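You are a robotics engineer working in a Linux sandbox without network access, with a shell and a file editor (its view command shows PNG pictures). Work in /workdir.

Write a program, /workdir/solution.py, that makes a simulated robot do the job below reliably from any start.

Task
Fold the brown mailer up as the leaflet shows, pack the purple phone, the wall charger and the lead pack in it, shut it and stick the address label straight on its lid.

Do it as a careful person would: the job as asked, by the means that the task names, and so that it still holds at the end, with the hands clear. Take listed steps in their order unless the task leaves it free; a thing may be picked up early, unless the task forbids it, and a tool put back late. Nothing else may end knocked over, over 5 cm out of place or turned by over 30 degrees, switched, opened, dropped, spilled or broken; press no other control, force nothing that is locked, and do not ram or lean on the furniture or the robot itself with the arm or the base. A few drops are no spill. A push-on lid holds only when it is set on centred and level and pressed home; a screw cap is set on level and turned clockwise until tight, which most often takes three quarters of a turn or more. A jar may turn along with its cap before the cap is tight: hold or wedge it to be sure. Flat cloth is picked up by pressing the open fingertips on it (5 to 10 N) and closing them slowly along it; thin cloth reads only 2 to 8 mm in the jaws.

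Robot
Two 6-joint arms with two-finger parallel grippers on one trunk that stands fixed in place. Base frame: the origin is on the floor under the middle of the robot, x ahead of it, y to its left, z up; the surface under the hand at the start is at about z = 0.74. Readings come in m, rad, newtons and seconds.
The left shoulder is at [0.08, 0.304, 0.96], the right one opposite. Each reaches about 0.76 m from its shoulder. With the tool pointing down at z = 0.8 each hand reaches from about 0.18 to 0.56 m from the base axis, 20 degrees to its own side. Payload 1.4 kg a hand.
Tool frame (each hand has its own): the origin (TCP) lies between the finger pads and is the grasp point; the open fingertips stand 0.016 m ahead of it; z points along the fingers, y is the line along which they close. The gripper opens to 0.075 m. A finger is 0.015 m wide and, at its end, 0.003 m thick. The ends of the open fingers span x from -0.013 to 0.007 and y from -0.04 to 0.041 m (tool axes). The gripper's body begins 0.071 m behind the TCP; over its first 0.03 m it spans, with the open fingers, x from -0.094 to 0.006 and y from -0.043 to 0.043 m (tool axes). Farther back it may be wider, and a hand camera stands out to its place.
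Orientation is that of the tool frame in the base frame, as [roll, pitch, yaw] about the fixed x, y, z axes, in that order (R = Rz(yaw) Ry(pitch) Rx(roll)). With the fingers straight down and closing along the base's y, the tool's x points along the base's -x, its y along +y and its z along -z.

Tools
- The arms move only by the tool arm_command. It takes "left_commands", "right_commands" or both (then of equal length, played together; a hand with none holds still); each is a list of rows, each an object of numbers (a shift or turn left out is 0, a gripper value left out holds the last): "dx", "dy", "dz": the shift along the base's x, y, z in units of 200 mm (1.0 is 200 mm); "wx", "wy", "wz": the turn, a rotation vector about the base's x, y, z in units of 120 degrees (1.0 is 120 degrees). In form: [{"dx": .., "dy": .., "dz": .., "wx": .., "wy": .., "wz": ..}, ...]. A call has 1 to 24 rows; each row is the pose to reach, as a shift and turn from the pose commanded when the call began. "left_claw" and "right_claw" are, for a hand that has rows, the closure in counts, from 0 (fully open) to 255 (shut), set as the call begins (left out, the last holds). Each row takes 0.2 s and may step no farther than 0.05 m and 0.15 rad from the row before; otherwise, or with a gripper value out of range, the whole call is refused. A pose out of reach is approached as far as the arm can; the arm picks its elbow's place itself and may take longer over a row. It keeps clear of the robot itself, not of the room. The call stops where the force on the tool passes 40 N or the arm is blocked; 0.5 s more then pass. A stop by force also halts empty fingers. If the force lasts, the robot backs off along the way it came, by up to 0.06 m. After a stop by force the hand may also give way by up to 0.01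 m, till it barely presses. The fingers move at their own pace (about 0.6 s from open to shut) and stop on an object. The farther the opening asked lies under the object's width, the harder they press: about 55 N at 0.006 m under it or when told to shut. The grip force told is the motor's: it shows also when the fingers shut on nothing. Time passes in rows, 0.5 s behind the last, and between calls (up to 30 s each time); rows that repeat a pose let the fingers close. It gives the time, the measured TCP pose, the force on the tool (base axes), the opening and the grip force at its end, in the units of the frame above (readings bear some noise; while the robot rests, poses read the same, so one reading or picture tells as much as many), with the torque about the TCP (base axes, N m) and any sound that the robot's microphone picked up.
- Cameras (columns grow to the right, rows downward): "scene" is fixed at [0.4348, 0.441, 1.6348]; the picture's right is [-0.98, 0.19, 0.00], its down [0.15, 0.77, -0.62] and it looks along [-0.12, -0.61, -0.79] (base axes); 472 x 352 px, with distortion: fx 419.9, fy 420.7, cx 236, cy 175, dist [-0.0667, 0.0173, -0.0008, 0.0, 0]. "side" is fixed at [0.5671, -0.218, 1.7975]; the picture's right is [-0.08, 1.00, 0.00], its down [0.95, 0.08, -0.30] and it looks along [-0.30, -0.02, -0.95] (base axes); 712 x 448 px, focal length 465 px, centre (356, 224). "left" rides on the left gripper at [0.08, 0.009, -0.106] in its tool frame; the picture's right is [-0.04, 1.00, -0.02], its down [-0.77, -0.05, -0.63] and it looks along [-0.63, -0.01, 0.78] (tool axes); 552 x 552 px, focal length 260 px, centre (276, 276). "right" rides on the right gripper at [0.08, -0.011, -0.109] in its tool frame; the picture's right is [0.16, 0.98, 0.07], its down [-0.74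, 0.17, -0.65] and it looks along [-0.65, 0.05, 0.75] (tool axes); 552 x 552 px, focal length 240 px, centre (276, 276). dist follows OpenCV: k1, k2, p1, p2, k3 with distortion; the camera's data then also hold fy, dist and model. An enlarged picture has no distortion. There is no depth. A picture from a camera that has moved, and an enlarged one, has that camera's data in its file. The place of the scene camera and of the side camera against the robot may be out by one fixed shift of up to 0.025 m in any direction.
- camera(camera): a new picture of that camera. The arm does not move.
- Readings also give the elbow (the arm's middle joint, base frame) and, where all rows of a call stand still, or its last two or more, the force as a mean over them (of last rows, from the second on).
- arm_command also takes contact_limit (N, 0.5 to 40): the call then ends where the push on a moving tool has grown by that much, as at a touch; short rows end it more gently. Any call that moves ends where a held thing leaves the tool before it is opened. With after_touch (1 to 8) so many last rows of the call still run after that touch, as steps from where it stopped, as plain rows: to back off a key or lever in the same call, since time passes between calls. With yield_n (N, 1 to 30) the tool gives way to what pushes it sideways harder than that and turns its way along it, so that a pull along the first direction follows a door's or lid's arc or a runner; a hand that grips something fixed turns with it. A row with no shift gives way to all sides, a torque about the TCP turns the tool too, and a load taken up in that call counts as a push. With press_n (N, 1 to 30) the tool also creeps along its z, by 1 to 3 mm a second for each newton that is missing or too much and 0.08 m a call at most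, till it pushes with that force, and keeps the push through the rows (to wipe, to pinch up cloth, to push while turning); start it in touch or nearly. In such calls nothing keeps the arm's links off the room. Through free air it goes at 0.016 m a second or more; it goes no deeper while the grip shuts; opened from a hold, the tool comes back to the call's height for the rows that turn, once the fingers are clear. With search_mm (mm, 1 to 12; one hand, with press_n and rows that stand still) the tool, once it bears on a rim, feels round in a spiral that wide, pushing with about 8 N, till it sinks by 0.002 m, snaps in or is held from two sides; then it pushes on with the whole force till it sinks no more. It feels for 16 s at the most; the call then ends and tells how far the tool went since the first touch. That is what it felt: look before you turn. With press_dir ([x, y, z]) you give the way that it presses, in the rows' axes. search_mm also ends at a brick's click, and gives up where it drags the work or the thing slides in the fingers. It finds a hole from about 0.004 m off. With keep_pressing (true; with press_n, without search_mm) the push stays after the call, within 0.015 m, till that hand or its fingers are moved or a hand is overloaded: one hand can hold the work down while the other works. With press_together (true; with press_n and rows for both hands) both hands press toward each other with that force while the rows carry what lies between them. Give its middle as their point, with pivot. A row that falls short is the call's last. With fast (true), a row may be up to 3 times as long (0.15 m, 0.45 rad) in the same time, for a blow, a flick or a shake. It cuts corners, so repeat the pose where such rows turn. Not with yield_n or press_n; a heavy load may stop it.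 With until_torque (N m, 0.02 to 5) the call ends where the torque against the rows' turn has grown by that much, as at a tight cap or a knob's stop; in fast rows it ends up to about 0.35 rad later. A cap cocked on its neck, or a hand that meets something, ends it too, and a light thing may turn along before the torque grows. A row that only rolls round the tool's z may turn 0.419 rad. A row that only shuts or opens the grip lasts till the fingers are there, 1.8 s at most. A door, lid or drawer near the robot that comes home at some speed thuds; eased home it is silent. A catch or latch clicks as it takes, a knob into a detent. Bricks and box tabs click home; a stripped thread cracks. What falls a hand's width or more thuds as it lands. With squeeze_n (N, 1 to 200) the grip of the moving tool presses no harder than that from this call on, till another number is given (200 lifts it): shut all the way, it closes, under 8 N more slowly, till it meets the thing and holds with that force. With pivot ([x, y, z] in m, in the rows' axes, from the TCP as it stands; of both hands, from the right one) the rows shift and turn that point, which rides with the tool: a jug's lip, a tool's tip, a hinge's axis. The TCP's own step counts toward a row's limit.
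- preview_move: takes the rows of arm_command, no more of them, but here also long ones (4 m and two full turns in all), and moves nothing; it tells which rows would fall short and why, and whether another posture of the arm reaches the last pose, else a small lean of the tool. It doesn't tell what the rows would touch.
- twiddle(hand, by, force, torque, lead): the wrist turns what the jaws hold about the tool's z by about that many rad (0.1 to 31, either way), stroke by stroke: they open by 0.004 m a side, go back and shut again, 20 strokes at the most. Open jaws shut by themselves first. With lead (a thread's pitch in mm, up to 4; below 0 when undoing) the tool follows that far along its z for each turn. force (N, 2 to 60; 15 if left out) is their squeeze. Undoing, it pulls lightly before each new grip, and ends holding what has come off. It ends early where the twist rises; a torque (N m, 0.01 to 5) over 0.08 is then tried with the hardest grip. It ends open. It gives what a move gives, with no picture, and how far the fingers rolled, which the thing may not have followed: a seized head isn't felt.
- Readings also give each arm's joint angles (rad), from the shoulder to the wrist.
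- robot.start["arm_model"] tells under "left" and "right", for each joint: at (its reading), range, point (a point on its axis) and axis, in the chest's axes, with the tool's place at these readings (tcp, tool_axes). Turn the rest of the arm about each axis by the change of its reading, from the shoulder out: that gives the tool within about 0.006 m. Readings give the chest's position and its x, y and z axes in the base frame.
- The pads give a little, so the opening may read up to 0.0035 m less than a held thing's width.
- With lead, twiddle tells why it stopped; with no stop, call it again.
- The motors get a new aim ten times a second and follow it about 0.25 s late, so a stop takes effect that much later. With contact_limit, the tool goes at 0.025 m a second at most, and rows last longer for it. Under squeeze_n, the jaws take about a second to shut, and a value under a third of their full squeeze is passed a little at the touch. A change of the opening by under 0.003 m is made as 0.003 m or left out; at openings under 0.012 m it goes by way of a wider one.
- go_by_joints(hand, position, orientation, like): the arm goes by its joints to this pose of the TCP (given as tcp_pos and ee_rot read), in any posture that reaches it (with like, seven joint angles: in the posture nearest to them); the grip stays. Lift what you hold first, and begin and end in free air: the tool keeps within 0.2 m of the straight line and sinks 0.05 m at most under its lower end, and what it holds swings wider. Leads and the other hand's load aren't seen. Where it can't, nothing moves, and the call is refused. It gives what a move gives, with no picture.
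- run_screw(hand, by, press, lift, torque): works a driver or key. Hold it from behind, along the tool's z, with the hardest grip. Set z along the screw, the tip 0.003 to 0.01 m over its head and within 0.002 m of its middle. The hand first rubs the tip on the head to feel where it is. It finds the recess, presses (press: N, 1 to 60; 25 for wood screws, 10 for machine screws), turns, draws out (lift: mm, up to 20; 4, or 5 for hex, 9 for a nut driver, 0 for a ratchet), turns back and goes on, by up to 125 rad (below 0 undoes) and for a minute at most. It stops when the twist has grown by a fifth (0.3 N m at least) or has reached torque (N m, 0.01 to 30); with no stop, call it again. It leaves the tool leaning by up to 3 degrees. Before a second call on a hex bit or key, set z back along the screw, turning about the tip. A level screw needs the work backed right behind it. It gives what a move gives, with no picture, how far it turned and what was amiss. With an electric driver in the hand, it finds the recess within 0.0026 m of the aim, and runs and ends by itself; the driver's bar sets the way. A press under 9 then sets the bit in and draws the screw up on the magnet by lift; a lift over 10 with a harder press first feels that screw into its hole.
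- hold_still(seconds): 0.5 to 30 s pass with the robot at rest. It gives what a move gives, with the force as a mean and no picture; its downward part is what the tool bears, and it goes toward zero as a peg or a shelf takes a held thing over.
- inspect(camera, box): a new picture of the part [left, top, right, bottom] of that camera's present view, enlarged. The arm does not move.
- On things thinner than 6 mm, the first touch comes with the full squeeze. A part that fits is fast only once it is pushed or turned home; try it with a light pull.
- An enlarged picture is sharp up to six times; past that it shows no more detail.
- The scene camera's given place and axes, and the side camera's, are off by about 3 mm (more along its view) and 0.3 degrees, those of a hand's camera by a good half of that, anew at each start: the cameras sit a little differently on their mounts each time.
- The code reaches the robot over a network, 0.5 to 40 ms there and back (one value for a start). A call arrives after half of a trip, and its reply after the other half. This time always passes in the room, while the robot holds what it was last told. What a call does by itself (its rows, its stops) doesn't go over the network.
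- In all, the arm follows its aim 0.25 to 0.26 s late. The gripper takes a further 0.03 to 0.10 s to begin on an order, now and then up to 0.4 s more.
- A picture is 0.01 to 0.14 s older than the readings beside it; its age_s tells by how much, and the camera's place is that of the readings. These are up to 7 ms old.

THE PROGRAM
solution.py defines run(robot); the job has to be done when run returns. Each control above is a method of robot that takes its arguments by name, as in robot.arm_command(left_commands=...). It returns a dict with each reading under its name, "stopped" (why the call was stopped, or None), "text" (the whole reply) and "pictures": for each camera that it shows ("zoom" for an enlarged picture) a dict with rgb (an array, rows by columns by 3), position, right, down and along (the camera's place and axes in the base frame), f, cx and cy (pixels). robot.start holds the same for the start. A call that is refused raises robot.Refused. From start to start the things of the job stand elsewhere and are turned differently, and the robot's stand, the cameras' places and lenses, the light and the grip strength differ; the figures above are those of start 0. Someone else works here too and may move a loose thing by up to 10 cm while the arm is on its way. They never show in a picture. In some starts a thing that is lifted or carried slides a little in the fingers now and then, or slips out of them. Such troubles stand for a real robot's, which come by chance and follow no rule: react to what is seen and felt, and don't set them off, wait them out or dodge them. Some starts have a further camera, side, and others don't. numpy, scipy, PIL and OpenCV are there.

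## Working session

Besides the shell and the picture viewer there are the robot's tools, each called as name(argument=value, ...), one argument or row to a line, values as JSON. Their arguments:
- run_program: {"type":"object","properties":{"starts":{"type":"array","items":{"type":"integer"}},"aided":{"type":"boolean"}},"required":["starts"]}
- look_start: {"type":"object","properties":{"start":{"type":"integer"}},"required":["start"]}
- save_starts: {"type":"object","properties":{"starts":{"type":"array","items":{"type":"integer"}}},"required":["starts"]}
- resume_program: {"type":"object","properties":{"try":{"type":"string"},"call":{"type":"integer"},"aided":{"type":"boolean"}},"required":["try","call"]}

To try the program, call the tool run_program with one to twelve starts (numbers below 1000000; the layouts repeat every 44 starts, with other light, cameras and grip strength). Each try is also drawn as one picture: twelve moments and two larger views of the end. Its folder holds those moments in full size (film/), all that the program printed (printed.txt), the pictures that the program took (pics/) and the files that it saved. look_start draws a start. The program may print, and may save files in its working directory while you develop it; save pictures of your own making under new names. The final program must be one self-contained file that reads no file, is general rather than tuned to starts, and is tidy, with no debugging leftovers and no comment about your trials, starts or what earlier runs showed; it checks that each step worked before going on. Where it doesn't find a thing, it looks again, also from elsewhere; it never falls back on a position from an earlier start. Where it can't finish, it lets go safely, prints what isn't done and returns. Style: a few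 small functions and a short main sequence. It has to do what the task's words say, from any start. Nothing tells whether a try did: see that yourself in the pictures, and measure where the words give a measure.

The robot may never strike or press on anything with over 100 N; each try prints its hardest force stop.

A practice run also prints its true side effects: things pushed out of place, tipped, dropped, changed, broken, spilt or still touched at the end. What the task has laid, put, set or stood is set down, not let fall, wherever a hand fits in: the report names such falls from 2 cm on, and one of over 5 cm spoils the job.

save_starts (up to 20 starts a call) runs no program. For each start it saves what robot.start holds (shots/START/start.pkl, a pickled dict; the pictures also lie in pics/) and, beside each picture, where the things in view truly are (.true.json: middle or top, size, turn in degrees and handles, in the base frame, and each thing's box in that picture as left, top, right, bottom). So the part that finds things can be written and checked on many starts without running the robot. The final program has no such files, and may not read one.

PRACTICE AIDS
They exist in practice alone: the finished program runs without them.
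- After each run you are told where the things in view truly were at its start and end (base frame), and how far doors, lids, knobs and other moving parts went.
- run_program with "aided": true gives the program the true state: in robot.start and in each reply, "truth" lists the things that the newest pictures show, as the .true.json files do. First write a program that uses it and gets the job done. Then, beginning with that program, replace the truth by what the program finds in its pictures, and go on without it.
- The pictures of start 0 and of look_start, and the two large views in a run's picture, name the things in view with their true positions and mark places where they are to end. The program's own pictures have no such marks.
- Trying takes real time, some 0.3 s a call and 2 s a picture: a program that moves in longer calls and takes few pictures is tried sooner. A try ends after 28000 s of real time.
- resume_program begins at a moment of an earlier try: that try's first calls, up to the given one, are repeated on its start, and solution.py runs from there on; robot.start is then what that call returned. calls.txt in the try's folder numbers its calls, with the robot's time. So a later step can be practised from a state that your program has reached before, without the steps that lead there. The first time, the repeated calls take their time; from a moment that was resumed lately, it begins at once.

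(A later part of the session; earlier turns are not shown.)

run_program(
  starts=[484,494,497,505,509,513,514,521,525,526],
  aided=true,
)

```text
start 484: the program ran to its end; ended at 1147 s after 805 calls; force stops 0; side effects: none; picture: runs/127_start484/film.png
truly, at the start (base frame, m): brown mailer middle [0.249, -0.142, 0.743], turned -99.0 degrees; purple phone middle [0.326, 0.041, 0.752], turned -117.0 degrees; brown mailer inside top [0.253, -0.143, 0.744], turned -99.0 degrees; wall charger middle [0.565, -0.019, 0.75], turned 119.0 degrees; lead pack middle [0.619, -0.162, 0.75], turned 68.0 degrees; address label middle [0.164, -0.503, 0.817], turned -114.0 degrees; brown mailer right back ear middle [0.314, -0.268, 0.743], turned to 0.0 degrees (shut 90.0, open 0.0); brown mailer right outer wall middle [0.229, -0.263, 0.743], turned to -0.0 degrees (shut 90.0, open 0.0); brown mailer right wall top middle [0.223, -0.295, 0.743], turned to -0.0 degrees (shut 90.0, open 0.0); brown mailer right inner wall middle [0.218, -0.328, 0.743], turned to -0.0 degrees (shut 90.0, open 0.0); brown mailer right lid wing middle [0.403, -0.275, 0.743], turned to 0.0 degrees (shut 90.0, open 0.0); brown mailer right front ear middle [0.146, -0.24, 0.743], turned to -0.0 degrees (shut 90.0, open 0.0); brown mailer back wall middle [0.335, -0.156, 0.743], turned to 0.0 degrees (shut 90.0, open 0.0); brown mailer lid middle [0.419, -0.17, 0.743], turned to -0.0 degrees (shut 90.0, open 0.0); brown mailer front wall middle [0.163, -0.128, 0.743], turned to -0.0 degrees (shut 90.0, open 0.0); label feeder middle [0.201, -0.519, 0.78], turned -114.0 degrees
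truly, at the end (base frame, m): brown mailer middle [0.393, 0.004, 0.743], turned -90.0 degrees; purple phone middle [0.378, 0.004, 0.752], turned -178.0 degrees; brown mailer inside top [0.397, 0.004, 0.744], turned -90.0 degrees; wall charger middle [0.377, 0.009, 0.783], turned 92.0 degrees; lead pack middle [0.378, 0.003, 0.767], turned -89.0 degrees; address label middle [0.39, -0.022, 0.804], turned -88.0 degrees; label feeder middle [0.201, -0.519, 0.78], turned -114.0 degrees; leaflet middle [0.511, -0.468, 0.875], turned -132.0 degrees; brown mailer left wall top middle [0.393, 0.093, 0.805], turned to 88.6 degrees (shut 90.0, open 0.0); brown mailer right wall top middle [0.393, -0.085, 0.805], turned to 87.5 degrees (shut 90.0, open 0.0); brown mailer left front ear middle [0.361, 0.092, 0.773], turned to 89.5 degrees (shut 90.0, open 0.0); brown mailer right front ear middle [0.362, -0.085, 0.773], turned to 89.5 degrees (shut 90.0, open 0.0); brown mailer left outer wall middle [0.393, 0.095, 0.774], turned to 89.6 degrees (shut 90.0, open 0.0); brown mailer right outer wall middle [0.393, -0.087, 0.774], turned to 89.6 degrees (shut 90.0, open 0.0); brown mailer left inner wall middle [0.393, 0.09, 0.775], turned to 90.7 degrees (shut 90.0, open 0.0); brown mailer left lid wing middle [0.393, 0.085, 0.78], turned to 94.1 degrees (shut 90.0, open 0.0)
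truly, parts that move: brown mailer right back ear turns from 90 (shut) to 0 (open) degrees: 0 at the start, -5.9 to 152.1 on the way, 89.5 at the end; brown mailer right outer wall turns from 90 (shut) to 0 (open) degrees: -0 at the start, -0 to 90.4 on the way, 89.6 at the end; brown mailer right wall top turns from 90 (shut) to 0 (open) degrees: -0 at the start, -0.1 to 104 on the way, 87.5 at the end; brown mailer right inner wall turns from 90 (shut) to 0 (open) degrees: -0 at the start, -0.1 to 105.6 on the way, 92.5 at the end; brown mailer right lid wing turns from 90 (shut) to 0 (open) degrees: 0 at the start, 0 to 165.7 on the way, 93.1 at the end; brown mailer right front ear turns from 90 (shut) to 0 (open) degrees: -0 at the start, -12.6 to 154.9 on the way, 89.5 at the end; brown mailer back wall turns from 90 (shut) to 0 (open) degrees: 0 at the start, -2.3 to 148.3 on the way, 91.1 at the end; brown mailer lid turns from 90 (shut) to 0 (open) degrees: -0 at the start, -29.9 to 91.5 on the way, 91 at the end

start 494: the program ran to its end; ended at 1048 s after 720 calls; force stops 0; side effects: none; picture: runs/127_start494/film.png
truly, at the start (base frame, m): brown mailer middle [0.32, 0.075, 0.751], turned -48.0 degrees; purple phone middle [0.35, 0.418, 0.757], turned 109.0 degrees; brown mailer inside top [0.323, 0.078, 0.752], turned -48.0 degrees; wall charger middle [0.212, 0.356, 0.758], turned -58.0 degrees; lead pack middle [0.545, 0.36, 0.758], turned -84.0 degrees; address label middle [0.38, -0.252, 0.825], turned -74.0 degrees; brown mailer front wall middle [0.256, 0.016, 0.751], turned to 0.0 degrees (shut 90.0, open 0.0); brown mailer right front ear middle [0.334, -0.066, 0.751], turned to -0.0 degrees (shut 90.0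, open 0.0); brown mailer left front ear middle [0.181, 0.101, 0.751], turned to -0.0 degrees (shut 90.0, open 0.0); brown mailer right outer wall middle [0.403, -0.015, 0.751], turned to -0.0 degrees (shut 90.0, open 0.0); brown mailer right wall top middle [0.425, -0.04, 0.751], turned to 0.0 degrees (shut 90.0, open 0.0); brown mailer left outer wall middle [0.238, 0.165, 0.751], turned to -0.0 degrees (shut 90.0, open 0.0); brown mailer left back ear middle [0.307, 0.216, 0.751], turned to 0.0 degrees (shut 90.0, open 0.0); brown mailer back wall middle [0.385, 0.134, 0.751], turned to -0.0 degrees (shut 90.0, open 0.0); brown mailer left lid wing middle [0.378, 0.27, 0.751], turned to 0.0 degrees (shut 90.0, open 0.0); brown mailer left inner wall middle [0.194, 0.214, 0.751], turned to 0.0 degrees (shut 90.0, open 0.0)
truly, at the end (base frame, m): brown mailer middle [0.379, 0.033, 0.751], turned -91.0 degrees; purple phone middle [0.365, 0.035, 0.759], turned 1.0 degrees; brown mailer inside top [0.383, 0.033, 0.752], turned -91.0 degrees; wall charger middle [0.367, 0.029, 0.791], turned -90.0 degrees; lead pack middle [0.367, 0.037, 0.775], turned -90.0 degrees; address label middle [0.379, 0.004, 0.812], turned -90.0 degrees; blue lead middle [0.368, -0.421, 0.752]; black lead middle [0.383, -0.534, 0.752]; label feeder middle [0.419, -0.24, 0.787], turned -74.0 degrees; blue phone plug middle [0.471, -0.378, 0.754], turned -82.0 degrees; blue usb plug middle [0.479, -0.433, 0.754], turned -82.0 degrees; black banana plug middle [0.489, -0.49, 0.755], turned -82.0 degrees; brown mailer left wall top middle [0.38, 0.122, 0.813], turned to 88.2 degrees (shut 90.0, open 0.0); black banana plug middle [0.497, -0.546, 0.755], turned -82.0 degrees; brown mailer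 left front ear middle [0.348, 0.122, 0.78], turned to 89.5 degrees (shut 90.0, open 0.0); brown mailer left outer wall middle [0.38, 0.124, 0.782], turned to 89.6 degrees (shut 90.0, open 0.0)
truly, parts that move: brown mailer front wall turns from 90 (shut) to 0 (open) degrees: 0 at the start, 0 to 148.5 on the way, 89.2 at the end; brown mailer right front ear turns from 90 (shut) to 0 (open) degrees: -0 at the start, -16.5 to 153.7 on the way, 89.5 at the end; brown mailer left front ear turns from 90 (shut) to 0 (open) degrees: -0 at the start, -16.5 to 151.1 on the way, 89.5 at the end; brown mailer right outer wall turns from 90 (shut) to 0 (open) degrees: -0 at the start, -0.9 to 90.4 on the way, 89.6 at the end; brown mailer right wall top turns from 90 (shut) to 0 (open) degrees: 0 at the start, 0 to 104 on the way, 87.5 at the end; brown mailer left outer wall turns from 90 (shut) to 0 (open) degrees: -0 at the start, -0 to 90.4 on the way, 89.6 at the end; brown mailer left back ear turns from 90 (shut) to 0 (open) degrees: 0 at the start, -26.9 to 145.9 on the way, 89.5 at the end; brown mailer back wall turns from 90 (shut) to 0 (open) degrees: -0 at the start, -2.8 to 147.4 on the way, 91.2 at the end

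start 497: the program ran to its end; ended at 1311 s after 987 calls; force stops 2, the hardest at 40 N; side effects: none; picture: runs/127_start497/film.png
truly, at the start (base frame, m): brown mailer middle [0.354, 0.026, 0.737], turned -102.0 degrees; purple phone middle [0.264, 0.221, 0.744], turned -90.0 degrees; brown mailer inside top [0.358, 0.025, 0.738], turned -102.0 degrees; wall charger middle [0.579, 0.225, 0.744], turned -28.0 degrees; lead pack middle [0.51, 0.142, 0.746], turned 92.0 degrees; address label middle [0.239, -0.412, 0.812], turned -72.0 degrees; brown mailer left inner wall middle [0.392, 0.21, 0.737], turned to 0.0 degrees (shut 90.0, open 0.0); brown mailer left wall top middle [0.385, 0.178, 0.737], turned to 0.0 degrees (shut 90.0, open 0.0); brown mailer left outer wall middle [0.379, 0.145, 0.737], turned to 0.0 degrees (shut 90.0, open 0.0); brown mailer left front ear middle [0.293, 0.154, 0.737], turned to -0.0 degrees (shut 90.0, open 0.0); brown mailer left back ear middle [0.46, 0.119, 0.737], turned to -0.0 degrees (shut 90.0, open 0.0); brown mailer right front ear middle [0.247, -0.068, 0.737], turned to -0.0 degrees (shut 90.0, open 0.0); brown mailer right outer wall middle [0.329, -0.094, 0.737], turned to -0.0 degrees (shut 90.0, open 0.0); brown mailer right wall top middle [0.322, -0.126, 0.737], turned to -0.0 degrees (shut 90.0, open 0.0); brown mailer right inner wall middle [0.315, -0.158, 0.737], turned to -0.0 degrees (shut 90.0, open 0.0); brown mailer front wall middle [0.269, 0.043, 0.737], turned to 0.0 degrees (shut 90.0, open 0.0)
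truly, at the end (base frame, m): brown mailer middle [0.402, 0.002, 0.737], turned -86.0 degrees; purple phone middle [0.388, -0.004, 0.746], turned 4.0 degrees; brown mailer inside top [0.406, 0.002, 0.738], turned -86.0 degrees; wall charger middle [0.391, -0.001, 0.777], turned -86.0 degrees; lead pack middle [0.389, -0.001, 0.761], turned 93.0 degrees; address label middle [0.269, -0.401, 0.812], turned -70.0 degrees; label feeder middle [0.276, -0.401, 0.774], turned -73.0 degrees; brown mailer left wall top middle [0.395, 0.09, 0.8], turned to 87.6 degrees (shut 90.0, open 0.0); brown mailer right wall top middle [0.408, -0.087, 0.8], turned to 88.5 degrees (shut 90.0, open 0.0); brown mailer left front ear middle [0.363, 0.088, 0.767], turned to 89.5 degrees (shut 90.0, open 0.0); brown mailer right front ear middle [0.377, -0.089, 0.767], turned to 89.5 degrees (shut 90.0, open 0.0); brown mailer left outer wall middle [0.395, 0.093, 0.769], turned to 89.6 degrees (shut 90.0, open 0.0); brown mailer left lid wing middle [0.395, 0.083, 0.774], turned to 92.0 degrees (shut 90.0, open 0.0); brown mailer left inner wall middle [0.395, 0.088, 0.769], turned to 91.9 degrees (shut 90.0, open 0.0); brown mailer right lid wing middle [0.408, -0.08, 0.774], turned to 90.9 degrees (shut 90.0, open 0.0); brown mailer right outer wall middle [0.409, -0.089, 0.769], turned to 89.6 degrees (shut 90.0, open 0.0)
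truly, parts that move: brown mailer left inner wall turns from 90 (shut) to 0 (open) degrees: 0 at the start, 0 to 97.9 on the way, 91.9 at the end; brown mailer left wall top turns from 90 (shut) to 0 (open) degrees: 0 at the start, 0 to 103.7 on the way, 87.6 at the end; brown mailer left outer wall turns from 90 (shut) to 0 (open) degrees: 0 at the start, -1.2 to 90.4 on the way, 89.6 at the end; brown mailer left front ear turns from 90 (shut) to 0 (open) degrees: -0 at the start, -24.9 to 152.1 on the way, 89.5 at the end; brown mailer left back ear turns from 90 (shut) to 0 (open) degrees: -0 at the start, -26.7 to 146.8 on the way, 89.5 at the end; brown mailer right front ear turns from 90 (shut) to 0 (open) degrees: -0 at the start, -24.9 to 154.2 on the way, 89.5 at the end; brown mailer right outer wall turns from 90 (shut) to 0 (open) degrees: -0 at the start, -0 to 90.4 on the way, 89.6 at the end; brown mailer right wall top turns from 90 (shut) to 0 (open) degrees: -0 at the start, -0 to 104.1 on the way, 88.5 at the end

start 505: the program ran to its end; ended at 1196 s after 723 calls; force stops 0; side effects: none; picture: runs/127_start505/film.png
truly, at the start (base frame, m): brown mailer middle [0.3, 0.001, 0.745], turned -57.0 degrees; purple phone middle [0.22, 0.259, 0.752], turned -78.0 degrees; brown mailer inside top [0.303, 0.003, 0.746], turned -57.0 degrees; wall charger middle [0.346, 0.237, 0.752], turned -103.0 degrees; lead pack middle [0.432, 0.189, 0.754], turned -127.0 degrees; address label middle [0.418, -0.315, 0.819], turned -73.0 degrees; brown mailer left back ear middle [0.31, 0.142, 0.745], turned to 0.0 degrees (shut 90.0, open 0.0); brown mailer front wall middle [0.227, -0.047, 0.745], turned to 0.0 degrees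 (shut 90.0, open 0.0); brown mailer right front ear middle [0.29, -0.141, 0.745], turned to -0.0 degrees (shut 90.0, open 0.0); brown mailer left wall top middle [0.216, 0.131, 0.745], turned to -0.0 degrees (shut 90.0, open 0.0); brown mailer left inner wall middle [0.198, 0.158, 0.745], turned to -0.0 degrees (shut 90.0, open 0.0); brown mailer left outer wall middle [0.234, 0.103, 0.745], turned to 0.0 degrees (shut 90.0, open 0.0); brown mailer right outer wall middle [0.366, -0.102, 0.745], turned to -0.0 degrees (shut 90.0, open 0.0); brown mailer left lid wing middle [0.389, 0.184, 0.745], turned to 0.0 degrees (shut 90.0, open 0.0); brown mailer right wall top middle [0.384, -0.13, 0.745], turned to -0.0 degrees (shut 90.0, open 0.0); brown mailer right inner wall middle [0.402, -0.157, 0.745], turned to -0.0 degrees (shut 90.0, open 0.0)
truly, at the end (base frame, m): brown mailer middle [0.331, 0.091, 0.745], turned -58.0 degrees; purple phone middle [0.378, 0.012, 0.754], turned -178.0 degrees; brown mailer inside top [0.335, 0.093, 0.746], turned -58.0 degrees; wall charger middle [0.311, -0.372, 0.752], turned -125.0 degrees; lead pack middle [0.273, -0.28, 0.752], turned 116.0 degrees; address label middle [0.418, -0.315, 0.819], turned -73.0 degrees; brown mailer left wall top middle [0.25, 0.223, 0.745], turned to -0.0 degrees (shut 90.0, open 0.0); brown mailer left back ear middle [0.345, 0.232, 0.745], turned to 0.0 degrees (shut 90.0, open 0.0); brown mailer left inner wall middle [0.233, 0.251, 0.745], turned to 0.0 degrees (shut 90.0, open 0.0); brown mailer left outer wall middle [0.267, 0.195, 0.745], turned to 0.0 degrees (shut 90.0, open 0.0); label feeder middle [0.457, -0.304, 0.782], turned -73.0 degrees; brown mailer left lid wing middle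 [0.424, 0.272, 0.745], turned to 0.1 degrees (shut 90.0, open 0.0); brown mailer left front ear middle [0.199, 0.142, 0.745], turned to 0.0 degrees (shut 90.0, open 0.0); brown mailer back wall middle [0.406, 0.137, 0.745], turned to 0.0 degrees (shut 90.0, open 0.0); brown mailer right front ear middle [0.318, -0.05, 0.745], turned to 0.0 degrees (shut 90.0, open 0.0); brown mailer lid middle [0.479, 0.182, 0.745], turned to -0.0 degrees (shut 90.0, open 0.0)
truly, parts that move: brown mailer left back ear turns from 90 (shut) to 0 (open) degrees: 0 at the start, 0 to 0 on the way, 0 at the end; brown mailer front wall turns from 90 (shut) to 0 (open) degrees: 0 at the start, 0 to 0 on the way, 0 at the end; brown mailer right front ear turns from 90 (shut) to 0 (open) degrees: -0 at the start, -0 to -0 on the way, 0 at the end; brown mailer left wall top turns from 90 (shut) to 0 (open) degrees: -0 at the start, -0 to -0 on the way, -0 at the end; brown mailer left inner wall turns from 90 (shut) to 0 (open) degrees: -0 at the start, -0 to -0 on the way, 0 at the end; brown mailer left outer wall turns from 90 (shut) to 0 (open) degrees: 0 at the start, 0 to 0 on the way, 0 at the end; brown mailer right outer wall turns from 90 (shut) to 0 (open) degrees: -0 at the start, -0 to -0 on the way, 0 at the end; brown mailer left lid wing turns from 90 (shut) to 0 (open) degrees: 0 at the start, 0 to 0.1 on the way, 0.1 at the end

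start 509: the program ran to its end; ended at 1109 s after 747 calls; force stops 1, the hardest at 41 N; side effects: none; picture: runs/127_start509/film.png
truly, at the start (base frame, m): brown mailer middle [0.416, 0.07, 0.75], turned 99.0 degrees; purple phone middle [0.259, 0.31, 0.756], turned 102.0 degrees; brown mailer inside top [0.412, 0.069, 0.751], turned 99.0 degrees; wall charger middle [0.274, 0.222, 0.757], turned -39.0 degrees; lead pack middle [0.522, 0.292, 0.757], turned 155.0 degrees; address label middle [0.4, -0.265, 0.824], turned -104.0 degrees; brown mailer left lid wing middle [0.261, -0.062, 0.75], turned to 0.0 degrees (shut 90.0, open 0.0); brown mailer right inner wall middle [0.387, 0.256, 0.75], turned to 0.0 degrees (shut 90.0, open 0.0); brown mailer left back ear middle [0.35, -0.055, 0.75], turned to 0.0 degrees (shut 90.0, open 0.0); brown mailer right wall top middle [0.392, 0.223, 0.75], turned to 0.0 degrees (shut 90.0, open 0.0); brown mailer lid middle [0.246, 0.043, 0.75], turned to -0.0 degrees (shut 90.0, open 0.0); brown mailer right outer wall middle [0.397, 0.19, 0.75], turned to -0.0 degrees (shut 90.0, open 0.0); brown mailer back wall middle [0.33, 0.056, 0.75], turned to -0.0 degrees (shut 90.0, open 0.0); brown mailer right back ear middle [0.314, 0.168, 0.75], turned to 0.0 degrees (shut 90.0, open 0.0); brown mailer tuck flap middle [0.164, 0.03, 0.75], turned to -0.0 degrees (shut 90.0, open 0.0); brown mailer left outer wall middle [0.435, -0.051, 0.75], turned to -0.0 degrees (shut 90.0, open 0.0)
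truly, at the end (base frame, m): brown mailer middle [0.385, -0.003, 0.75], turned -91.0 degrees; purple phone middle [0.369, 0.001, 0.758], turned -3.0 degrees; brown mailer inside top [0.389, -0.003, 0.751], turned -91.0 degrees; wall charger middle [0.371, -0.009, 0.79], turned -90.0 degrees; lead pack middle [0.372, 0.002, 0.774], turned 88.0 degrees; address label middle [0.384, -0.033, 0.811], turned -90.0 degrees; blue lead middle [0.315, -0.522, 0.751]; label feeder middle [0.439, -0.275, 0.786], turned -104.0 degrees; blue phone plug middle [0.421, -0.49, 0.753], turned -88.0 degrees; blue usb plug middle [0.424, -0.546, 0.753], turned -88.0 degrees; black lead middle [0.317, -0.636, 0.751]; black banana plug middle [0.428, -0.604, 0.754], turned -88.0 degrees; brown mailer right wall top middle [0.384, -0.091, 0.812], turned to 89.7 degrees (shut 90.0, open 0.0); brown mailer left wall top middle [0.387, 0.086, 0.812], turned to 87.0 degrees (shut 90.0, open 0.0); black banana plug middle [0.43, -0.66, 0.754], turned -88.0 degrees; brown mailer right front ear middle [0.353, -0.091, 0.78], turned to 89.5 degrees (shut 90.0, open 0.0)
truly, parts that move: brown mailer left lid wing turns from 90 (shut) to 0 (open) degrees: 0 at the start, 0 to 162.8 on the way, 94.1 at the end; brown mailer right inner wall turns from 90 (shut) to 0 (open) degrees: 0 at the start, 0 to 107.3 on the way, 89.7 at the end; brown mailer left back ear turns from 90 (shut) to 0 (open) degrees: 0 at the start, -27.7 to 146.5 on the way, 89.5 at the end; brown mailer right wall top turns from 90 (shut) to 0 (open) degrees: 0 at the start, -0.1 to 103.9 on the way, 89.7 at the end; brown mailer lid turns from 90 (shut) to 0 (open) degrees: -0 at the start, -29.7 to 91.2 on the way,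 91 at the end; brown mailer right outer wall turns from 90 (shut) to 0 (open) degrees: -0 at the start, -0.2 to 90.4 on the way, 89.6 at the end; brown mailer back wall turns from 90 (shut) to 0 (open) degrees: -0 at the start, -1.8 to 147.2 on the way, 91.2 at the end; brown mailer right back ear turns from 90 (shut) to 0 (open) degrees: 0 at the start, -3.9 to 151.7 on the way, 89.5 at the end

start 513: the program ran to its end; ended at 1045 s after 729 calls; force stops 0; side effects: none; picture: runs/127_start513/film.png
truly, at the start (base frame, m): brown mailer middle [0.406, -0.023, 0.737], turned -71.0 degrees; purple phone middle [0.64, 0.074, 0.745], turned 92.0 degrees; brown mailer inside top [0.41, -0.022, 0.738], turned -71.0 degrees; wall charger middle [0.532, 0.124, 0.746], turned -97.0 degrees; lead pack middle [0.465, 0.206, 0.744], turned 163.0 degrees; address label middle [0.493, -0.39, 0.811], turned -111.0 degrees; brown mailer right front ear middle [0.363, -0.158, 0.737], turned to -0.0 degrees (shut 90.0, open 0.0); brown mailer right outer wall middle [0.446, -0.139, 0.737], turned to -0.0 degrees (shut 90.0, open 0.0); brown mailer right wall top middle [0.457, -0.17, 0.737], turned to -0.0 degrees (shut 90.0, open 0.0); brown mailer right inner wall middle [0.468, -0.201, 0.737], turned to -0.0 degrees (shut 90.0, open 0.0); brown mailer front wall middle [0.324, -0.052, 0.737], turned to 0.0 degrees (shut 90.0, open 0.0); brown mailer left wall top middle [0.355, 0.123, 0.737], turned to -0.0 degrees (shut 90.0, open 0.0); brown mailer left inner wall middle [0.344, 0.154, 0.737], turned to -0.0 degrees (shut 90.0, open 0.0); brown mailer left outer wall middle [0.366, 0.092, 0.737], turned to 0.0 degrees (shut 90.0, open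 0.0); brown mailer left front ear middle [0.288, 0.055, 0.737], turned to -0.0 degrees (shut 90.0, open 0.0); brown mailer right back ear middle [0.524, -0.102, 0.737], turned to 0.0 degrees (shut 90.0, open 0.0)
truly, at the end (base frame, m): brown mailer middle [0.394, -0.002, 0.737], turned -91.0 degrees; purple phone middle [0.377, 0.004, 0.745], turned -4.0 degrees; brown mailer inside top [0.398, -0.002, 0.738], turned -91.0 degrees; wall charger middle [0.378, 0.013, 0.777], turned 87.0 degrees; lead pack middle [0.377, 0.0, 0.761], turned -93.0 degrees; address label middle [0.394, -0.03, 0.798], turned -91.0 degrees; blue lead middle [0.257, -0.552, 0.738]; blue phone plug middle [0.368, -0.549, 0.74], turned -103.0 degrees; label feeder middle [0.531, -0.405, 0.773], turned -111.0 degrees; blue usb plug middle [0.356, -0.603, 0.74], turned -103.0 degrees; black banana plug middle [0.345, -0.66, 0.741], turned -103.0 degrees; black lead middle [0.23, -0.663, 0.738]; brown mailer right wall top middle [0.393, -0.091, 0.799], turned to 87.2 degrees (shut 90.0, open 0.0); brown mailer left wall top middle [0.395, 0.087, 0.799], turned to 88.7 degrees (shut 90.0, open 0.0); brown mailer right front ear middle [0.362, -0.091, 0.767], turned to 89.5 degrees (shut 90.0, open 0.0); brown mailer left front ear middle [0.363, 0.087, 0.767], turned to 89.5 degrees (shut 90.0, open 0.0)
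truly, parts that move: brown mailer right front ear turns from 90 (shut) to 0 (open) degrees: -0 at the start, -19.7 to 152.4 on the way, 89.5 at the end; brown mailer right outer wall turns from 90 (shut) to 0 (open) degrees: -0 at the start, -0 to 90.4 on the way, 89.6 at the end; brown mailer right wall top turns from 90 (shut) to 0 (open) degrees: -0 at the start, -0 to 103.9 on the way, 87.2 at the end; brown mailer right inner wall turns from 90 (shut) to 0 (open) degrees: -0 at the start, -0.1 to 107.5 on the way, 92.7 at the end; brown mailer front wall turns from 90 (shut) to 0 (open) degrees: 0 at the start, 0 to 149.8 on the way, 89.2 at the end; brown mailer left wall top turns from 90 (shut) to 0 (open) degrees: -0 at the start, -0 to 103.7 on the way, 88.7 at the end; brown mailer left inner wall turns from 90 (shut) to 0 (open) degrees: -0 at the start, -0 to 107.1 on the way, 90.6 at the end; brown mailer left outer wall turns from 90 (shut) to 0 (open) degrees: 0 at the start, -1 to 90.4 on the way, 89.6 at the end

start 514: the program ran to its end; ended at 1095 s after 779 calls; force stops 0; side effects: none; picture: runs/127_start514/film.png
truly, at the start (base frame, m): brown mailer middle [0.235, 0.097, 0.735], turned -80.0 degrees; purple phone middle [0.49, 0.331, 0.742], turned -79.0 degrees; brown mailer inside top [0.239, 0.098, 0.736], turned -80.0 degrees; wall charger middle [0.25, 0.412, 0.742], turned 158.0 degrees; lead pack middle [0.392, 0.44, 0.742], turned 106.0 degrees; address label middle [0.402, -0.199, 0.81], turned -60.0 degrees; brown mailer right outer wall middle [0.256, -0.023, 0.735], turned to -0.0 degrees (shut 90.0, open 0.0); brown mailer right wall top middle [0.262, -0.056, 0.735], turned to 0.0 degrees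 (shut 90.0, open 0.0); brown mailer right back ear middle [0.339, 0.001, 0.735], turned to 0.0 degrees (shut 90.0, open 0.0); brown mailer right inner wall middle [0.268, -0.088, 0.735], turned to 0.0 degrees (shut 90.0, open 0.0); brown mailer left inner wall middle [0.202, 0.282, 0.735], turned to 0.0 degrees (shut 90.0, open 0.0); brown mailer right front ear middle [0.171, -0.029, 0.735], turned to -0.0 degrees (shut 90.0, open 0.0); brown mailer left wall top middle [0.208, 0.25, 0.735], turned to 0.0 degrees (shut 90.0, open 0.0); brown mailer back wall middle [0.321, 0.112, 0.735], turned to -0.0 degrees (shut 90.0, open 0.0); brown mailer left back ear middle [0.3, 0.224, 0.735], turned to 0.0 degrees (shut 90.0, open 0.0); brown mailer right lid wing middle [0.425, 0.023, 0.735], turned to 0.0 degrees (shut 90.0, open 0.0)
truly, at the end (base frame, m): brown mailer middle [0.362, 0.174, 0.735], turned -94.0 degrees; purple phone middle [0.472, 0.424, 0.742], turned -169.0 degrees; brown mailer inside top [0.366, 0.174, 0.736], turned -94.0 degrees; wall charger middle [0.25, 0.412, 0.742], turned 158.0 degrees; lead pack middle [0.377, 0.461, 0.742], turned -77.0 degrees; address label middle [0.4, -0.194, 0.81], turned -60.0 degrees; brown mailer tuck flap middle [0.452, 0.168, 0.931], turned to -0.0 degrees (shut 90.0, open 0.0); brown mailer left lid wing middle [0.44, 0.275, 0.852], turned to 1.1 degrees (shut 90.0, open 0.0); brown mailer lid middle [0.433, 0.169, 0.851], turned to -11.5 degrees (shut 90.0, open 0.0); brown mailer left wall top middle [0.368, 0.262, 0.798], turned to 86.9 degrees (shut 90.0, open 0.0); brown mailer left front ear middle [0.337, 0.264, 0.764], turned to 89.5 degrees (shut 90.0, open 0.0); brown mailer left inner wall middle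 [0.368, 0.26, 0.767], turned to 92.5 degrees (shut 90.0, open 0.0); brown mailer left outer wall middle [0.368, 0.265, 0.767], turned to 89.6 degrees (shut 90.0, open 0.0); brown mailer front wall middle [0.307, 0.178, 0.766], turned to 91.0 degrees (shut 90.0, open 0.0); brown mailer left back ear middle [0.4, 0.26, 0.766], turned to 89.5 degrees (shut 90.0, open 0.0); brown mailer right lid wing middle [0.426, 0.063, 0.852], turned to 0.0 degrees (shut 90.0, open 0.0)
truly, parts that move: brown mailer right outer wall turns from 90 (shut) to 0 (open) degrees: -0 at the start, -0.1 to 1.9 on the way, 0.2 at the end; brown mailer right wall top turns from 90 (shut) to 0 (open) degrees: 0 at the start, -0.1 to 2.8 on the way, 0.4 at the end; brown mailer right back ear turns from 90 (shut) to 0 (open) degrees: 0 at the start, -3.8 to 152.1 on the way, 86.9 at the end; brown mailer right inner wall turns from 90 (shut) to 0 (open) degrees: 0 at the start, 0 to 2.3 on the way, 0.4 at the end; brown mailer left inner wall turns from 90 (shut) to 0 (open) degrees: 0 at the start, 0 to 104.1 on the way, 92.5 at the end; brown mailer right front ear turns from 90 (shut) to 0 (open) degrees: -0 at the start, -11.9 to 153.2 on the way, 87.7 at the end; brown mailer left wall top turns from 90 (shut) to 0 (open) degrees: 0 at the start, 0 to 103.3 on the way, 86.9 at the end; brown mailer back wall turns from 90 (shut) to 0 (open) degrees: -0 at the start, -0.9 to 147.3 on the way, 88 at the end

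start 521: the program ran to its end; ended at 1130 s after 806 calls; force stops 0; side effects: none; picture: runs/127_start521/film.png
truly, at the start (base frame, m): brown mailer middle [0.421, 0.079, 0.734], turned -91.0 degrees; purple phone middle [0.384, 0.26, 0.742], turned 135.0 degrees; brown mailer inside top [0.425, 0.079, 0.735], turned -91.0 degrees; wall charger middle [0.563, 0.22, 0.742], turned 109.0 degrees; lead pack middle [0.622, 0.122, 0.743], turned -2.0 degrees; address label middle [0.566, -0.338, 0.808], turned -122.0 degrees; brown mailer left front ear middle [0.337, 0.194, 0.734], turned to -0.0 degrees (shut 90.0, open 0.0); brown mailer left outer wall middle [0.422, 0.201, 0.734], turned to -0.0 degrees (shut 90.0, open 0.0); brown mailer left wall top middle [0.423, 0.235, 0.734], turned to 0.0 degrees (shut 90.0, open 0.0); brown mailer left inner wall middle [0.423, 0.267, 0.734], turned to 0.0 degrees (shut 90.0, open 0.0); brown mailer front wall middle [0.334, 0.08, 0.734], turned to 0.0 degrees (shut 90.0, open 0.0); brown mailer left back ear middle [0.508, 0.191, 0.734], turned to 0.0 degrees (shut 90.0, open 0.0); brown mailer right front ear middle [0.334, -0.033, 0.734], turned to -0.0 degrees (shut 90.0, open 0.0); brown mailer back wall middle [0.508, 0.078, 0.734], turned to -0.0 degrees (shut 90.0, open 0.0); brown mailer right wall top middle [0.419, -0.076, 0.734], turned to -0.0 degrees (shut 90.0, open 0.0); brown mailer right inner wall middle [0.418, -0.109, 0.734], turned to -0.0 degrees (shut 90.0, open 0.0)
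truly, at the end (base frame, m): brown mailer middle [0.405, 0.004, 0.734], turned -85.0 degrees; purple phone middle [0.382, 0.007, 0.742], turned 2.0 degrees; brown mailer inside top [0.409, 0.004, 0.735], turned -85.0 degrees; wall charger middle [0.383, -0.004, 0.774], turned -87.0 degrees; lead pack middle [0.382, 0.008, 0.758], turned -86.0 degrees; address label middle [0.407, -0.027, 0.795], turned -85.0 degrees; blue lead middle [0.335, -0.52, 0.735]; blue phone plug middle [0.446, -0.507, 0.737], turned -98.0 degrees; blue usb plug middle [0.438, -0.563, 0.737], turned -98.0 degrees; black lead middle [0.318, -0.633, 0.735]; black banana plug middle [0.433, -0.62, 0.738], turned -98.0 degrees; label feeder middle [0.601, -0.359, 0.77], turned -122.0 degrees; brown mailer left wall top middle [0.397, 0.092, 0.796], turned to 88.9 degrees (shut 90.0, open 0.0); brown mailer right wall top middle [0.412, -0.085, 0.796], turned to 87.1 degrees (shut 90.0, open 0.0); brown mailer left front ear middle [0.365, 0.089, 0.764], turned to 89.5 degrees (shut 90.0, open 0.0); brown mailer right front ear middle [0.381, -0.087, 0.764], turned to 89.5 degrees (shut 90.0, open 0.0)
truly, parts that move: brown mailer left front ear turns from 90 (shut) to 0 (open) degrees: -0 at the start, -24.2 to 154.1 on the way, 89.5 at the end; brown mailer left outer wall turns from 90 (shut) to 0 (open) degrees: -0 at the start, -1.2 to 90.4 on the way, 89.6 at the end; brown mailer left wall top turns from 90 (shut) to 0 (open) degrees: 0 at the start, 0 to 103.3 on the way, 88.9 at the end; brown mailer left inner wall turns from 90 (shut) to 0 (open) degrees: 0 at the start, 0 to 106.1 on the way, 90.4 at the end; brown mailer front wall turns from 90 (shut) to 0 (open) degrees: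 0 at the start, 0 to 151.3 on the way, 89.2 at the end; brown mailer left back ear turns from 90 (shut) to 0 (open) degrees: 0 at the start, -27.1 to 144.5 on the way, 89.5 at the end; brown mailer right front ear turns from 90 (shut) to 0 (open) degrees: -0 at the start, -24.2 to 153.1 on the way, 89.5 at the end; brown mailer back wall turns from 90 (shut) to 0 (open) degrees: -0 at the start, -2.8 to 147.6 on the way, 91.2 at the end

start 525: the program ran to its end; ended at 1081 s after 777 calls; force stops 0; side effects: none; picture: runs/127_start525/film.png
truly, at the start (base frame, m): brown mailer middle [0.439, -0.052, 0.732], turned -68.0 degrees; purple phone middle [0.307, 0.195, 0.739], turned 144.0 degrees; brown mailer inside top [0.442, -0.05, 0.733], turned -68.0 degrees; wall charger middle [0.665, 0.189, 0.739], turned 113.0 degrees; lead pack middle [0.497, 0.212, 0.739], turned 103.0 degrees; address label middle [0.578, -0.323, 0.806], turned -75.0 degrees; brown mailer front wall middle [0.358, -0.084, 0.732], turned to 0.0 degrees (shut 90.0, open 0.0); brown mailer right front ear middle [0.402, -0.189, 0.732], turned to -0.0 degrees (shut 90.0, open 0.0); brown mailer left front ear middle [0.317, 0.021, 0.732], turned to -0.0 degrees (shut 90.0, open 0.0); brown mailer right outer wall middle [0.484, -0.165, 0.732], turned to -0.0 degrees (shut 90.0, open 0.0); brown mailer right wall top middle [0.497, -0.196, 0.732], turned to 0.0 degrees (shut 90.0, open 0.0); brown mailer right inner wall middle [0.509, -0.227, 0.732], turned to 0.0 degrees (shut 90.0, open 0.0); brown mailer left outer wall middle [0.393, 0.061, 0.732], turned to -0.0 degrees (shut 90.0, open 0.0); brown mailer left wall top middle [0.381, 0.092, 0.732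], turned to 0.0 degrees (shut 90.0, open 0.0); brown mailer back wall middle [0.519, -0.019, 0.732], turned to -0.0 degrees (shut 90.0, open 0.0); brown mailer right back ear middle [0.56, -0.125, 0.732], turned to 0.0 degrees (shut 90.0, open 0.0)
truly, at the end (base frame, m): brown mailer middle [0.41, 0.0, 0.732], turned -91.0 degrees; purple phone middle [0.396, 0.006, 0.741], turned 176.0 degrees; brown mailer inside top [0.414, 0.0, 0.733], turned -91.0 degrees; wall charger middle [0.398, 0.001, 0.772], turned -94.0 degrees; lead pack middle [0.398, 0.007, 0.756], turned 86.0 degrees; address label middle [0.408, -0.028, 0.794], turned -91.0 degrees; blue lead middle [0.481, -0.515, 0.734]; brown mailer right wall top middle [0.408, -0.089, 0.794], turned to 88.2 degrees (shut 90.0, open 0.0); brown mailer left wall top middle [0.411, 0.089, 0.794], turned to 88.5 degrees (shut 90.0, open 0.0); blue phone plug middle [0.581, -0.465, 0.736], turned -78.0 degrees; brown mailer right front ear middle [0.377, -0.088, 0.762], turned to 89.5 degrees (shut 90.0, open 0.0); brown mailer left front ear middle [0.379, 0.089, 0.762], turned to 89.5 degrees (shut 90.0, open 0.0); brown mailer right outer wall middle [0.408, -0.091, 0.764], turned to 89.6 degrees (shut 90.0, open 0.0); black lead middle [0.504, -0.627, 0.734]; brown mailer left outer wall middle [0.411, 0.091, 0.764], turned to 89.6 degrees (shut 90.0, open 0.0); brown mailer right lid wing middle [0.408, -0.082, 0.769], turned to 91.2 degrees (shut 90.0, open 0.0)
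truly, parts that move: brown mailer front wall turns from 90 (shut) to 0 (open) degrees: 0 at the start, 0 to 150.1 on the way, 89.2 at the end; brown mailer right front ear turns from 90 (shut) to 0 (open) degrees: -0 at the start, -20.7 to 153.8 on the way, 89.5 at the end; brown mailer left front ear turns from 90 (shut) to 0 (open) degrees: -0 at the start, -20.7 to 149.1 on the way, 89.5 at the end; brown mailer right outer wall turns from 90 (shut) to 0 (open) degrees: -0 at the start, -0 to 90.4 on the way, 89.6 at the end; brown mailer right wall top turns from 90 (shut) to 0 (open) degrees: 0 at the start, 0 to 104 on the way, 88.2 at the end; brown mailer right inner wall turns from 90 (shut) to 0 (open) degrees: 0 at the start, 0 to 108.1 on the way, 91.1 at the end; brown mailer left outer wall turns from 90 (shut) to 0 (open) degrees: -0 at the start, -1.2 to 90.4 on the way, 89.6 at the end; brown mailer left wall top turns from 90 (shut) to 0 (open) degrees: 0 at the start, 0 to 103.6 on the way, 88.5 at the end

start 526: the program ran to its end; ended at 998 s after 708 calls; force stops 0; side effects: none; picture: runs/127_start526/film.png
truly, at the start (base frame, m): brown mailer middle [0.379, 0.008, 0.739], turned -62.0 degrees; purple phone middle [0.366, 0.273, 0.745], turned 111.0 degrees; brown mailer inside top [0.383, 0.01, 0.74], turned -62.0 degrees; wall charger middle [0.463, 0.242, 0.746], turned -93.0 degrees; lead pack middle [0.609, 0.138, 0.748], turned -30.0 degrees; address label middle [0.364, -0.298, 0.813], turned -116.0 degrees; brown mailer front wall middle [0.303, -0.033, 0.739], turned to 0.0 degrees (shut 90.0, open 0.0); brown mailer right front ear middle [0.357, -0.132, 0.739], turned to -0.0 degrees (shut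 90.0, open 0.0); brown mailer right outer wall middle [0.437, -0.099, 0.739], turned to -0.0 degrees (shut 90.0, open 0.0); brown mailer right wall top middle [0.452, -0.129, 0.739], turned to 0.0 degrees (shut 90.0, open 0.0); brown mailer right inner wall middle [0.468, -0.158, 0.739], turned to 0.0 degrees (shut 90.0, open 0.0); brown mailer left front ear middle [0.25, 0.068, 0.739], turned to -0.0 degrees (shut 90.0, open 0.0); brown mailer right back ear middle [0.508, -0.051, 0.739], turned to 0.0 degrees (shut 90.0, open 0.0); brown mailer back wall middle [0.456, 0.049, 0.739], turned to -0.0 degrees (shut 90.0, open 0.0); brown mailer left outer wall middle [0.322, 0.116, 0.739], turned to -0.0 degrees (shut 90.0, open 0.0); label feeder middle [0.401, -0.316, 0.775], turned -116.0 degrees
truly, at the end (base frame, m): brown mailer middle [0.387, 0.015, 0.739], turned -86.0 degrees; purple phone middle [0.378, 0.01, 0.747], turned 4.0 degrees; brown mailer inside top [0.391, 0.015, 0.74], turned -86.0 degrees; wall charger middle [0.378, 0.007, 0.779], turned -85.0 degrees; lead pack middle [0.377, 0.016, 0.763], turned -85.0 degrees; address label middle [0.388, -0.013, 0.8], turned -87.0 degrees; label feeder middle [0.401, -0.316, 0.775], turned -116.0 degrees; blue phone plug middle [0.305, -0.516, 0.742], turned -105.0 degrees; blue lead middle [0.193, -0.516, 0.74]; blue usb plug middle [0.291, -0.57, 0.742], turned -105.0 degrees; black banana plug middle [0.278, -0.627, 0.743], turned -105.0 degrees; black lead middle [0.163, -0.626, 0.74]; brown mailer left wall top middle [0.381, 0.103, 0.801], turned to 87.0 degrees (shut 90.0, open 0.0); black banana plug middle [0.264, -0.681, 0.743], turned -105.0 degrees; brown mailer left front ear middle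 [0.35, 0.101, 0.768], turned to 89.5 degrees (shut 90.0, open 0.0); brown mailer left outer wall middle [0.381, 0.106, 0.77], turned to 89.6 degrees (shut 90.0, open 0.0)
truly, parts that move: brown mailer front wall turns from 90 (shut) to 0 (open) degrees: 0 at the start, 0 to 148.1 on the way, 89.3 at the end; brown mailer right front ear turns from 90 (shut) to 0 (open) degrees: -0 at the start, -14.9 to 152.1 on the way, 89.5 at the end; brown mailer right outer wall turns from 90 (shut) to 0 (open) degrees: -0 at the start, -0 to 90.4 on the way, 89.6 at the end; brown mailer right wall top turns from 90 (shut) to 0 (open) degrees: 0 at the start, 0 to 103.9 on the way, 87.4 at the end; brown mailer right inner wall turns from 90 (shut) to 0 (open) degrees: 0 at the start, 0 to 94.8 on the way, 92.5 at the end; brown mailer left front ear turns from 90 (shut) to 0 (open) degrees: -0 at the start, -14.9 to 153.4 on the way, 89.5 at the end; brown mailer right back ear turns from 90 (shut) to 0 (open) degrees: 0 at the start, -5.1 to 151.2 on the way, 89.5 at the end; brown mailer back wall turns from 90 (shut) to 0 (open) degrees: -0 at the start, -1.3 to 147.9 on the way, 91.1 at the end
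```

```bash
cd /workdir && ./sum | cut -c1-200 | sed -E 's/ (tuck_in|press_lid|reopen_lid)#[0-9]+//g'
```

```text
## 127_start484: prep#58 F273 B328 L429 R500 pack#600 W687 T712 lab797 JOBS#797 
NEAR 108 relocate/carry8 7
NEAR 109 relocate/carry11 7
END t1146 phone -0 -15 9 -88 | pack 1 -15 24 1 | charg -5 -16 40 -178 | label 26 -3 61 2 | 89 91 91 88 90 90 90 90 93 94 90 90 88 89 92 91
## 127_start494: prep#58 F205 B255 L355 R433 pack#514 W602 T628 lab712 JOBS#712 
END t1046 phone -2 -14 8 92 | pack -4 -12 24 1 | charg 4 -12 40 1 | label 29 1 61 1 | 89 91 91 89 90 90 90 90 92 92 90 90 88 88 92 91
## 127_start497: prep#58 F248 B298 L391 R474 pack#541 W626 T652 JOBS#987 
T stick_label 730 the label stayed on the feeder
T stick_label 807 the label stayed on the feeder
T stick_label 893 stopped in row 8 (right hand): the force on the tool passed its limit at 40 N
NEAR 899 achieve/let_go5 7
T stick_label 977 stopped in row 8 (right hand): the force on the tool passed its limit at 40 N
NEAR 983 achieve/let_go5 7
GAVE UP sticking the label on
END t1311 phone 5 -14 9 90 | pack 2 -13 24 179 | charg 2 -11 40 -0 | label 393 -161 75 16 | 89 91 91 88 90 90 90 90 91 92 90 90 88 88 91 92
## 127_start505: prep#58 JOBS#723 
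T raise_front_wall 217 the phone could not be put aside
T raise_front_wall 321 the phone could not be put aside
GAVE UP folding the mailer
END t1196 phone 92 -2 9 -120 | pack 284 -246 7 174 | charg 382 -262 7 -67 | label 390 -141 74 -15 | 0 0 -0 0 0 0 0 0 0 0 0 0 0 -0 0 0
## 127_start509: prep#58 F248 B298 L394 R475 pack#545 W631 T656 lab739 JOBS#739 
T raise_front_wall 106 row 1 steps farther than a row can; nothing moved
While letting go: row 1 steps farther than a row can; nothing moved
END t1108 phone -4 -16 8 88 | pack -5 -13 24 179 | charg 6 -14 40 1 | label 30 -0 61 1 | 89 91 91 89 90 90 90 90 91 94 90 90 90 87 90 92
## 127_start513: prep#58 F239 B289 L381 R454 pack#526 W612 T638 lab721 JOBS#721 
END t1043 phone -6 -17 8 87 | pack -2 -17 24 -2 | charg -15 -16 40 178 | label 28 0 61 -0 | 89 91 91 89 90 90 90 90 93 93 90 90 87 89 93 91
## 127_start514: prep#58 F219 B269 L362 F424 B424 L424 F495 B495 L495 F569 B569 L569 F643 B643 L643 F711 B711 L711 JOBS#779 
NEAR 412 raise_sid/lift_side_6 -8
T fold_right_side 412 right hand (row 1: the arm would meet the robot's body; short by 0.007 m and 0.017 rad)
While letting go: right hand (row 1: the arm would meet the robot's body; short by 0.012 m and 0.017 rad)
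NEAR 477 raise_sid/lift_side_6 -7
NEAR 479 raise_sid/lift_side_8 8
T fold_right_side 482 the right side wall did not come up
NEAR 552 raise_sid/lift_side_8 6
T fold_right_side 555 the right side wall did not come up
T fold_right_side 699 right hand (row 1: the arm would meet the robot's body; short by 0.009 m and 0.017 rad)
NEAR 700 achieve/let_go5 2
NEAR 701 achieve/let_go5 -6
NEAR 703 achieve/let_go5 2
While letting go: right hand (row 3: the arm would meet the robot's body; short by 0.008 m and 0.0 rad)
GAVE UP folding the mailer
END t1095 phone -257 92 7 -75 | pack -287 -5 7 17 | charg -230 -128 7 -108 | label 364 64 75 34 | 91 88 -12 -0 88 90 87 90 0 1 0 90 0 87 0 92
## 127_start521: prep#58 F296 B351 L451 R530 pack#603 W689 T715 lab798 JOBS#798 
T raise_front_wall 115 left hand (row 1: the arm can't take that pose from this posture; short by 0.0 m and 0.07 rad)
END t1128 phone -5 -23 8 87 | pack -6 -23 24 -1 | charg 6 -23 40 -2 | label 31 -1 61 0 | 89 91 91 89 90 90 90 90 92 91 90 90 87 89 93 90
## 127_start525: prep#58 F249 B304 L398 R475 pack#552 W637 T663 lab769 JOBS#769 
END t1080 phone -6 -14 9 -93 | pack -7 -12 24 177 | charg -1 -12 40 -3 | label 28 -2 62 -0 | 89 91 91 89 90 90 90 90 91 91 90 90 88 88 91 91
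## 127_start526: prep#58 F214 B264 L358 R438 pack#507 W592 T617 lab700 JOBS#700 
T raise_front_wall 159 right hand (row 1: the arm can't take that pose from this posture; short by 0.0 m and 0.105 rad)
END t996 phone 4 -9 8 90 | pack -2 -10 24 1 | charg 7 -10 40 1 | label 28 -1 61 -1 | 89 91 91 89 90 90 90 90 92 91 90 90 87 87 92 93
```

```bash
cd /workdir && ls && wc -l src/* && ls runs 2>/dev/null | tail -15; ls -d */ | head -30
```

```text
build
dev
do
last
old
pics
pics.sh
py
runs
shots
show
solution.py
src
start0
steps
sum
   110 src/1_geometry.py
   324 src/2_arms.py
   138 src/3_cameras.py
   221 src/4_mailer.py
   159 src/5_survey.py
   199 src/6_bench.py
   137 src/7_poses.py
   103 src/8_planning.py
   270 src/90_things.py
   322 src/91_walls.py
   227 src/92_lid.py
    59 src/93_main.py
  2269 total
124_start476
124_start477
124_start482
125_start470
126_start470
127_start484
127_start494
127_start497
127_start505
127_start509
127_start513
127_start514
127_start521
127_start525
127_start526
dev/
old/
pics/
runs/
shots/
src/
start0/
```

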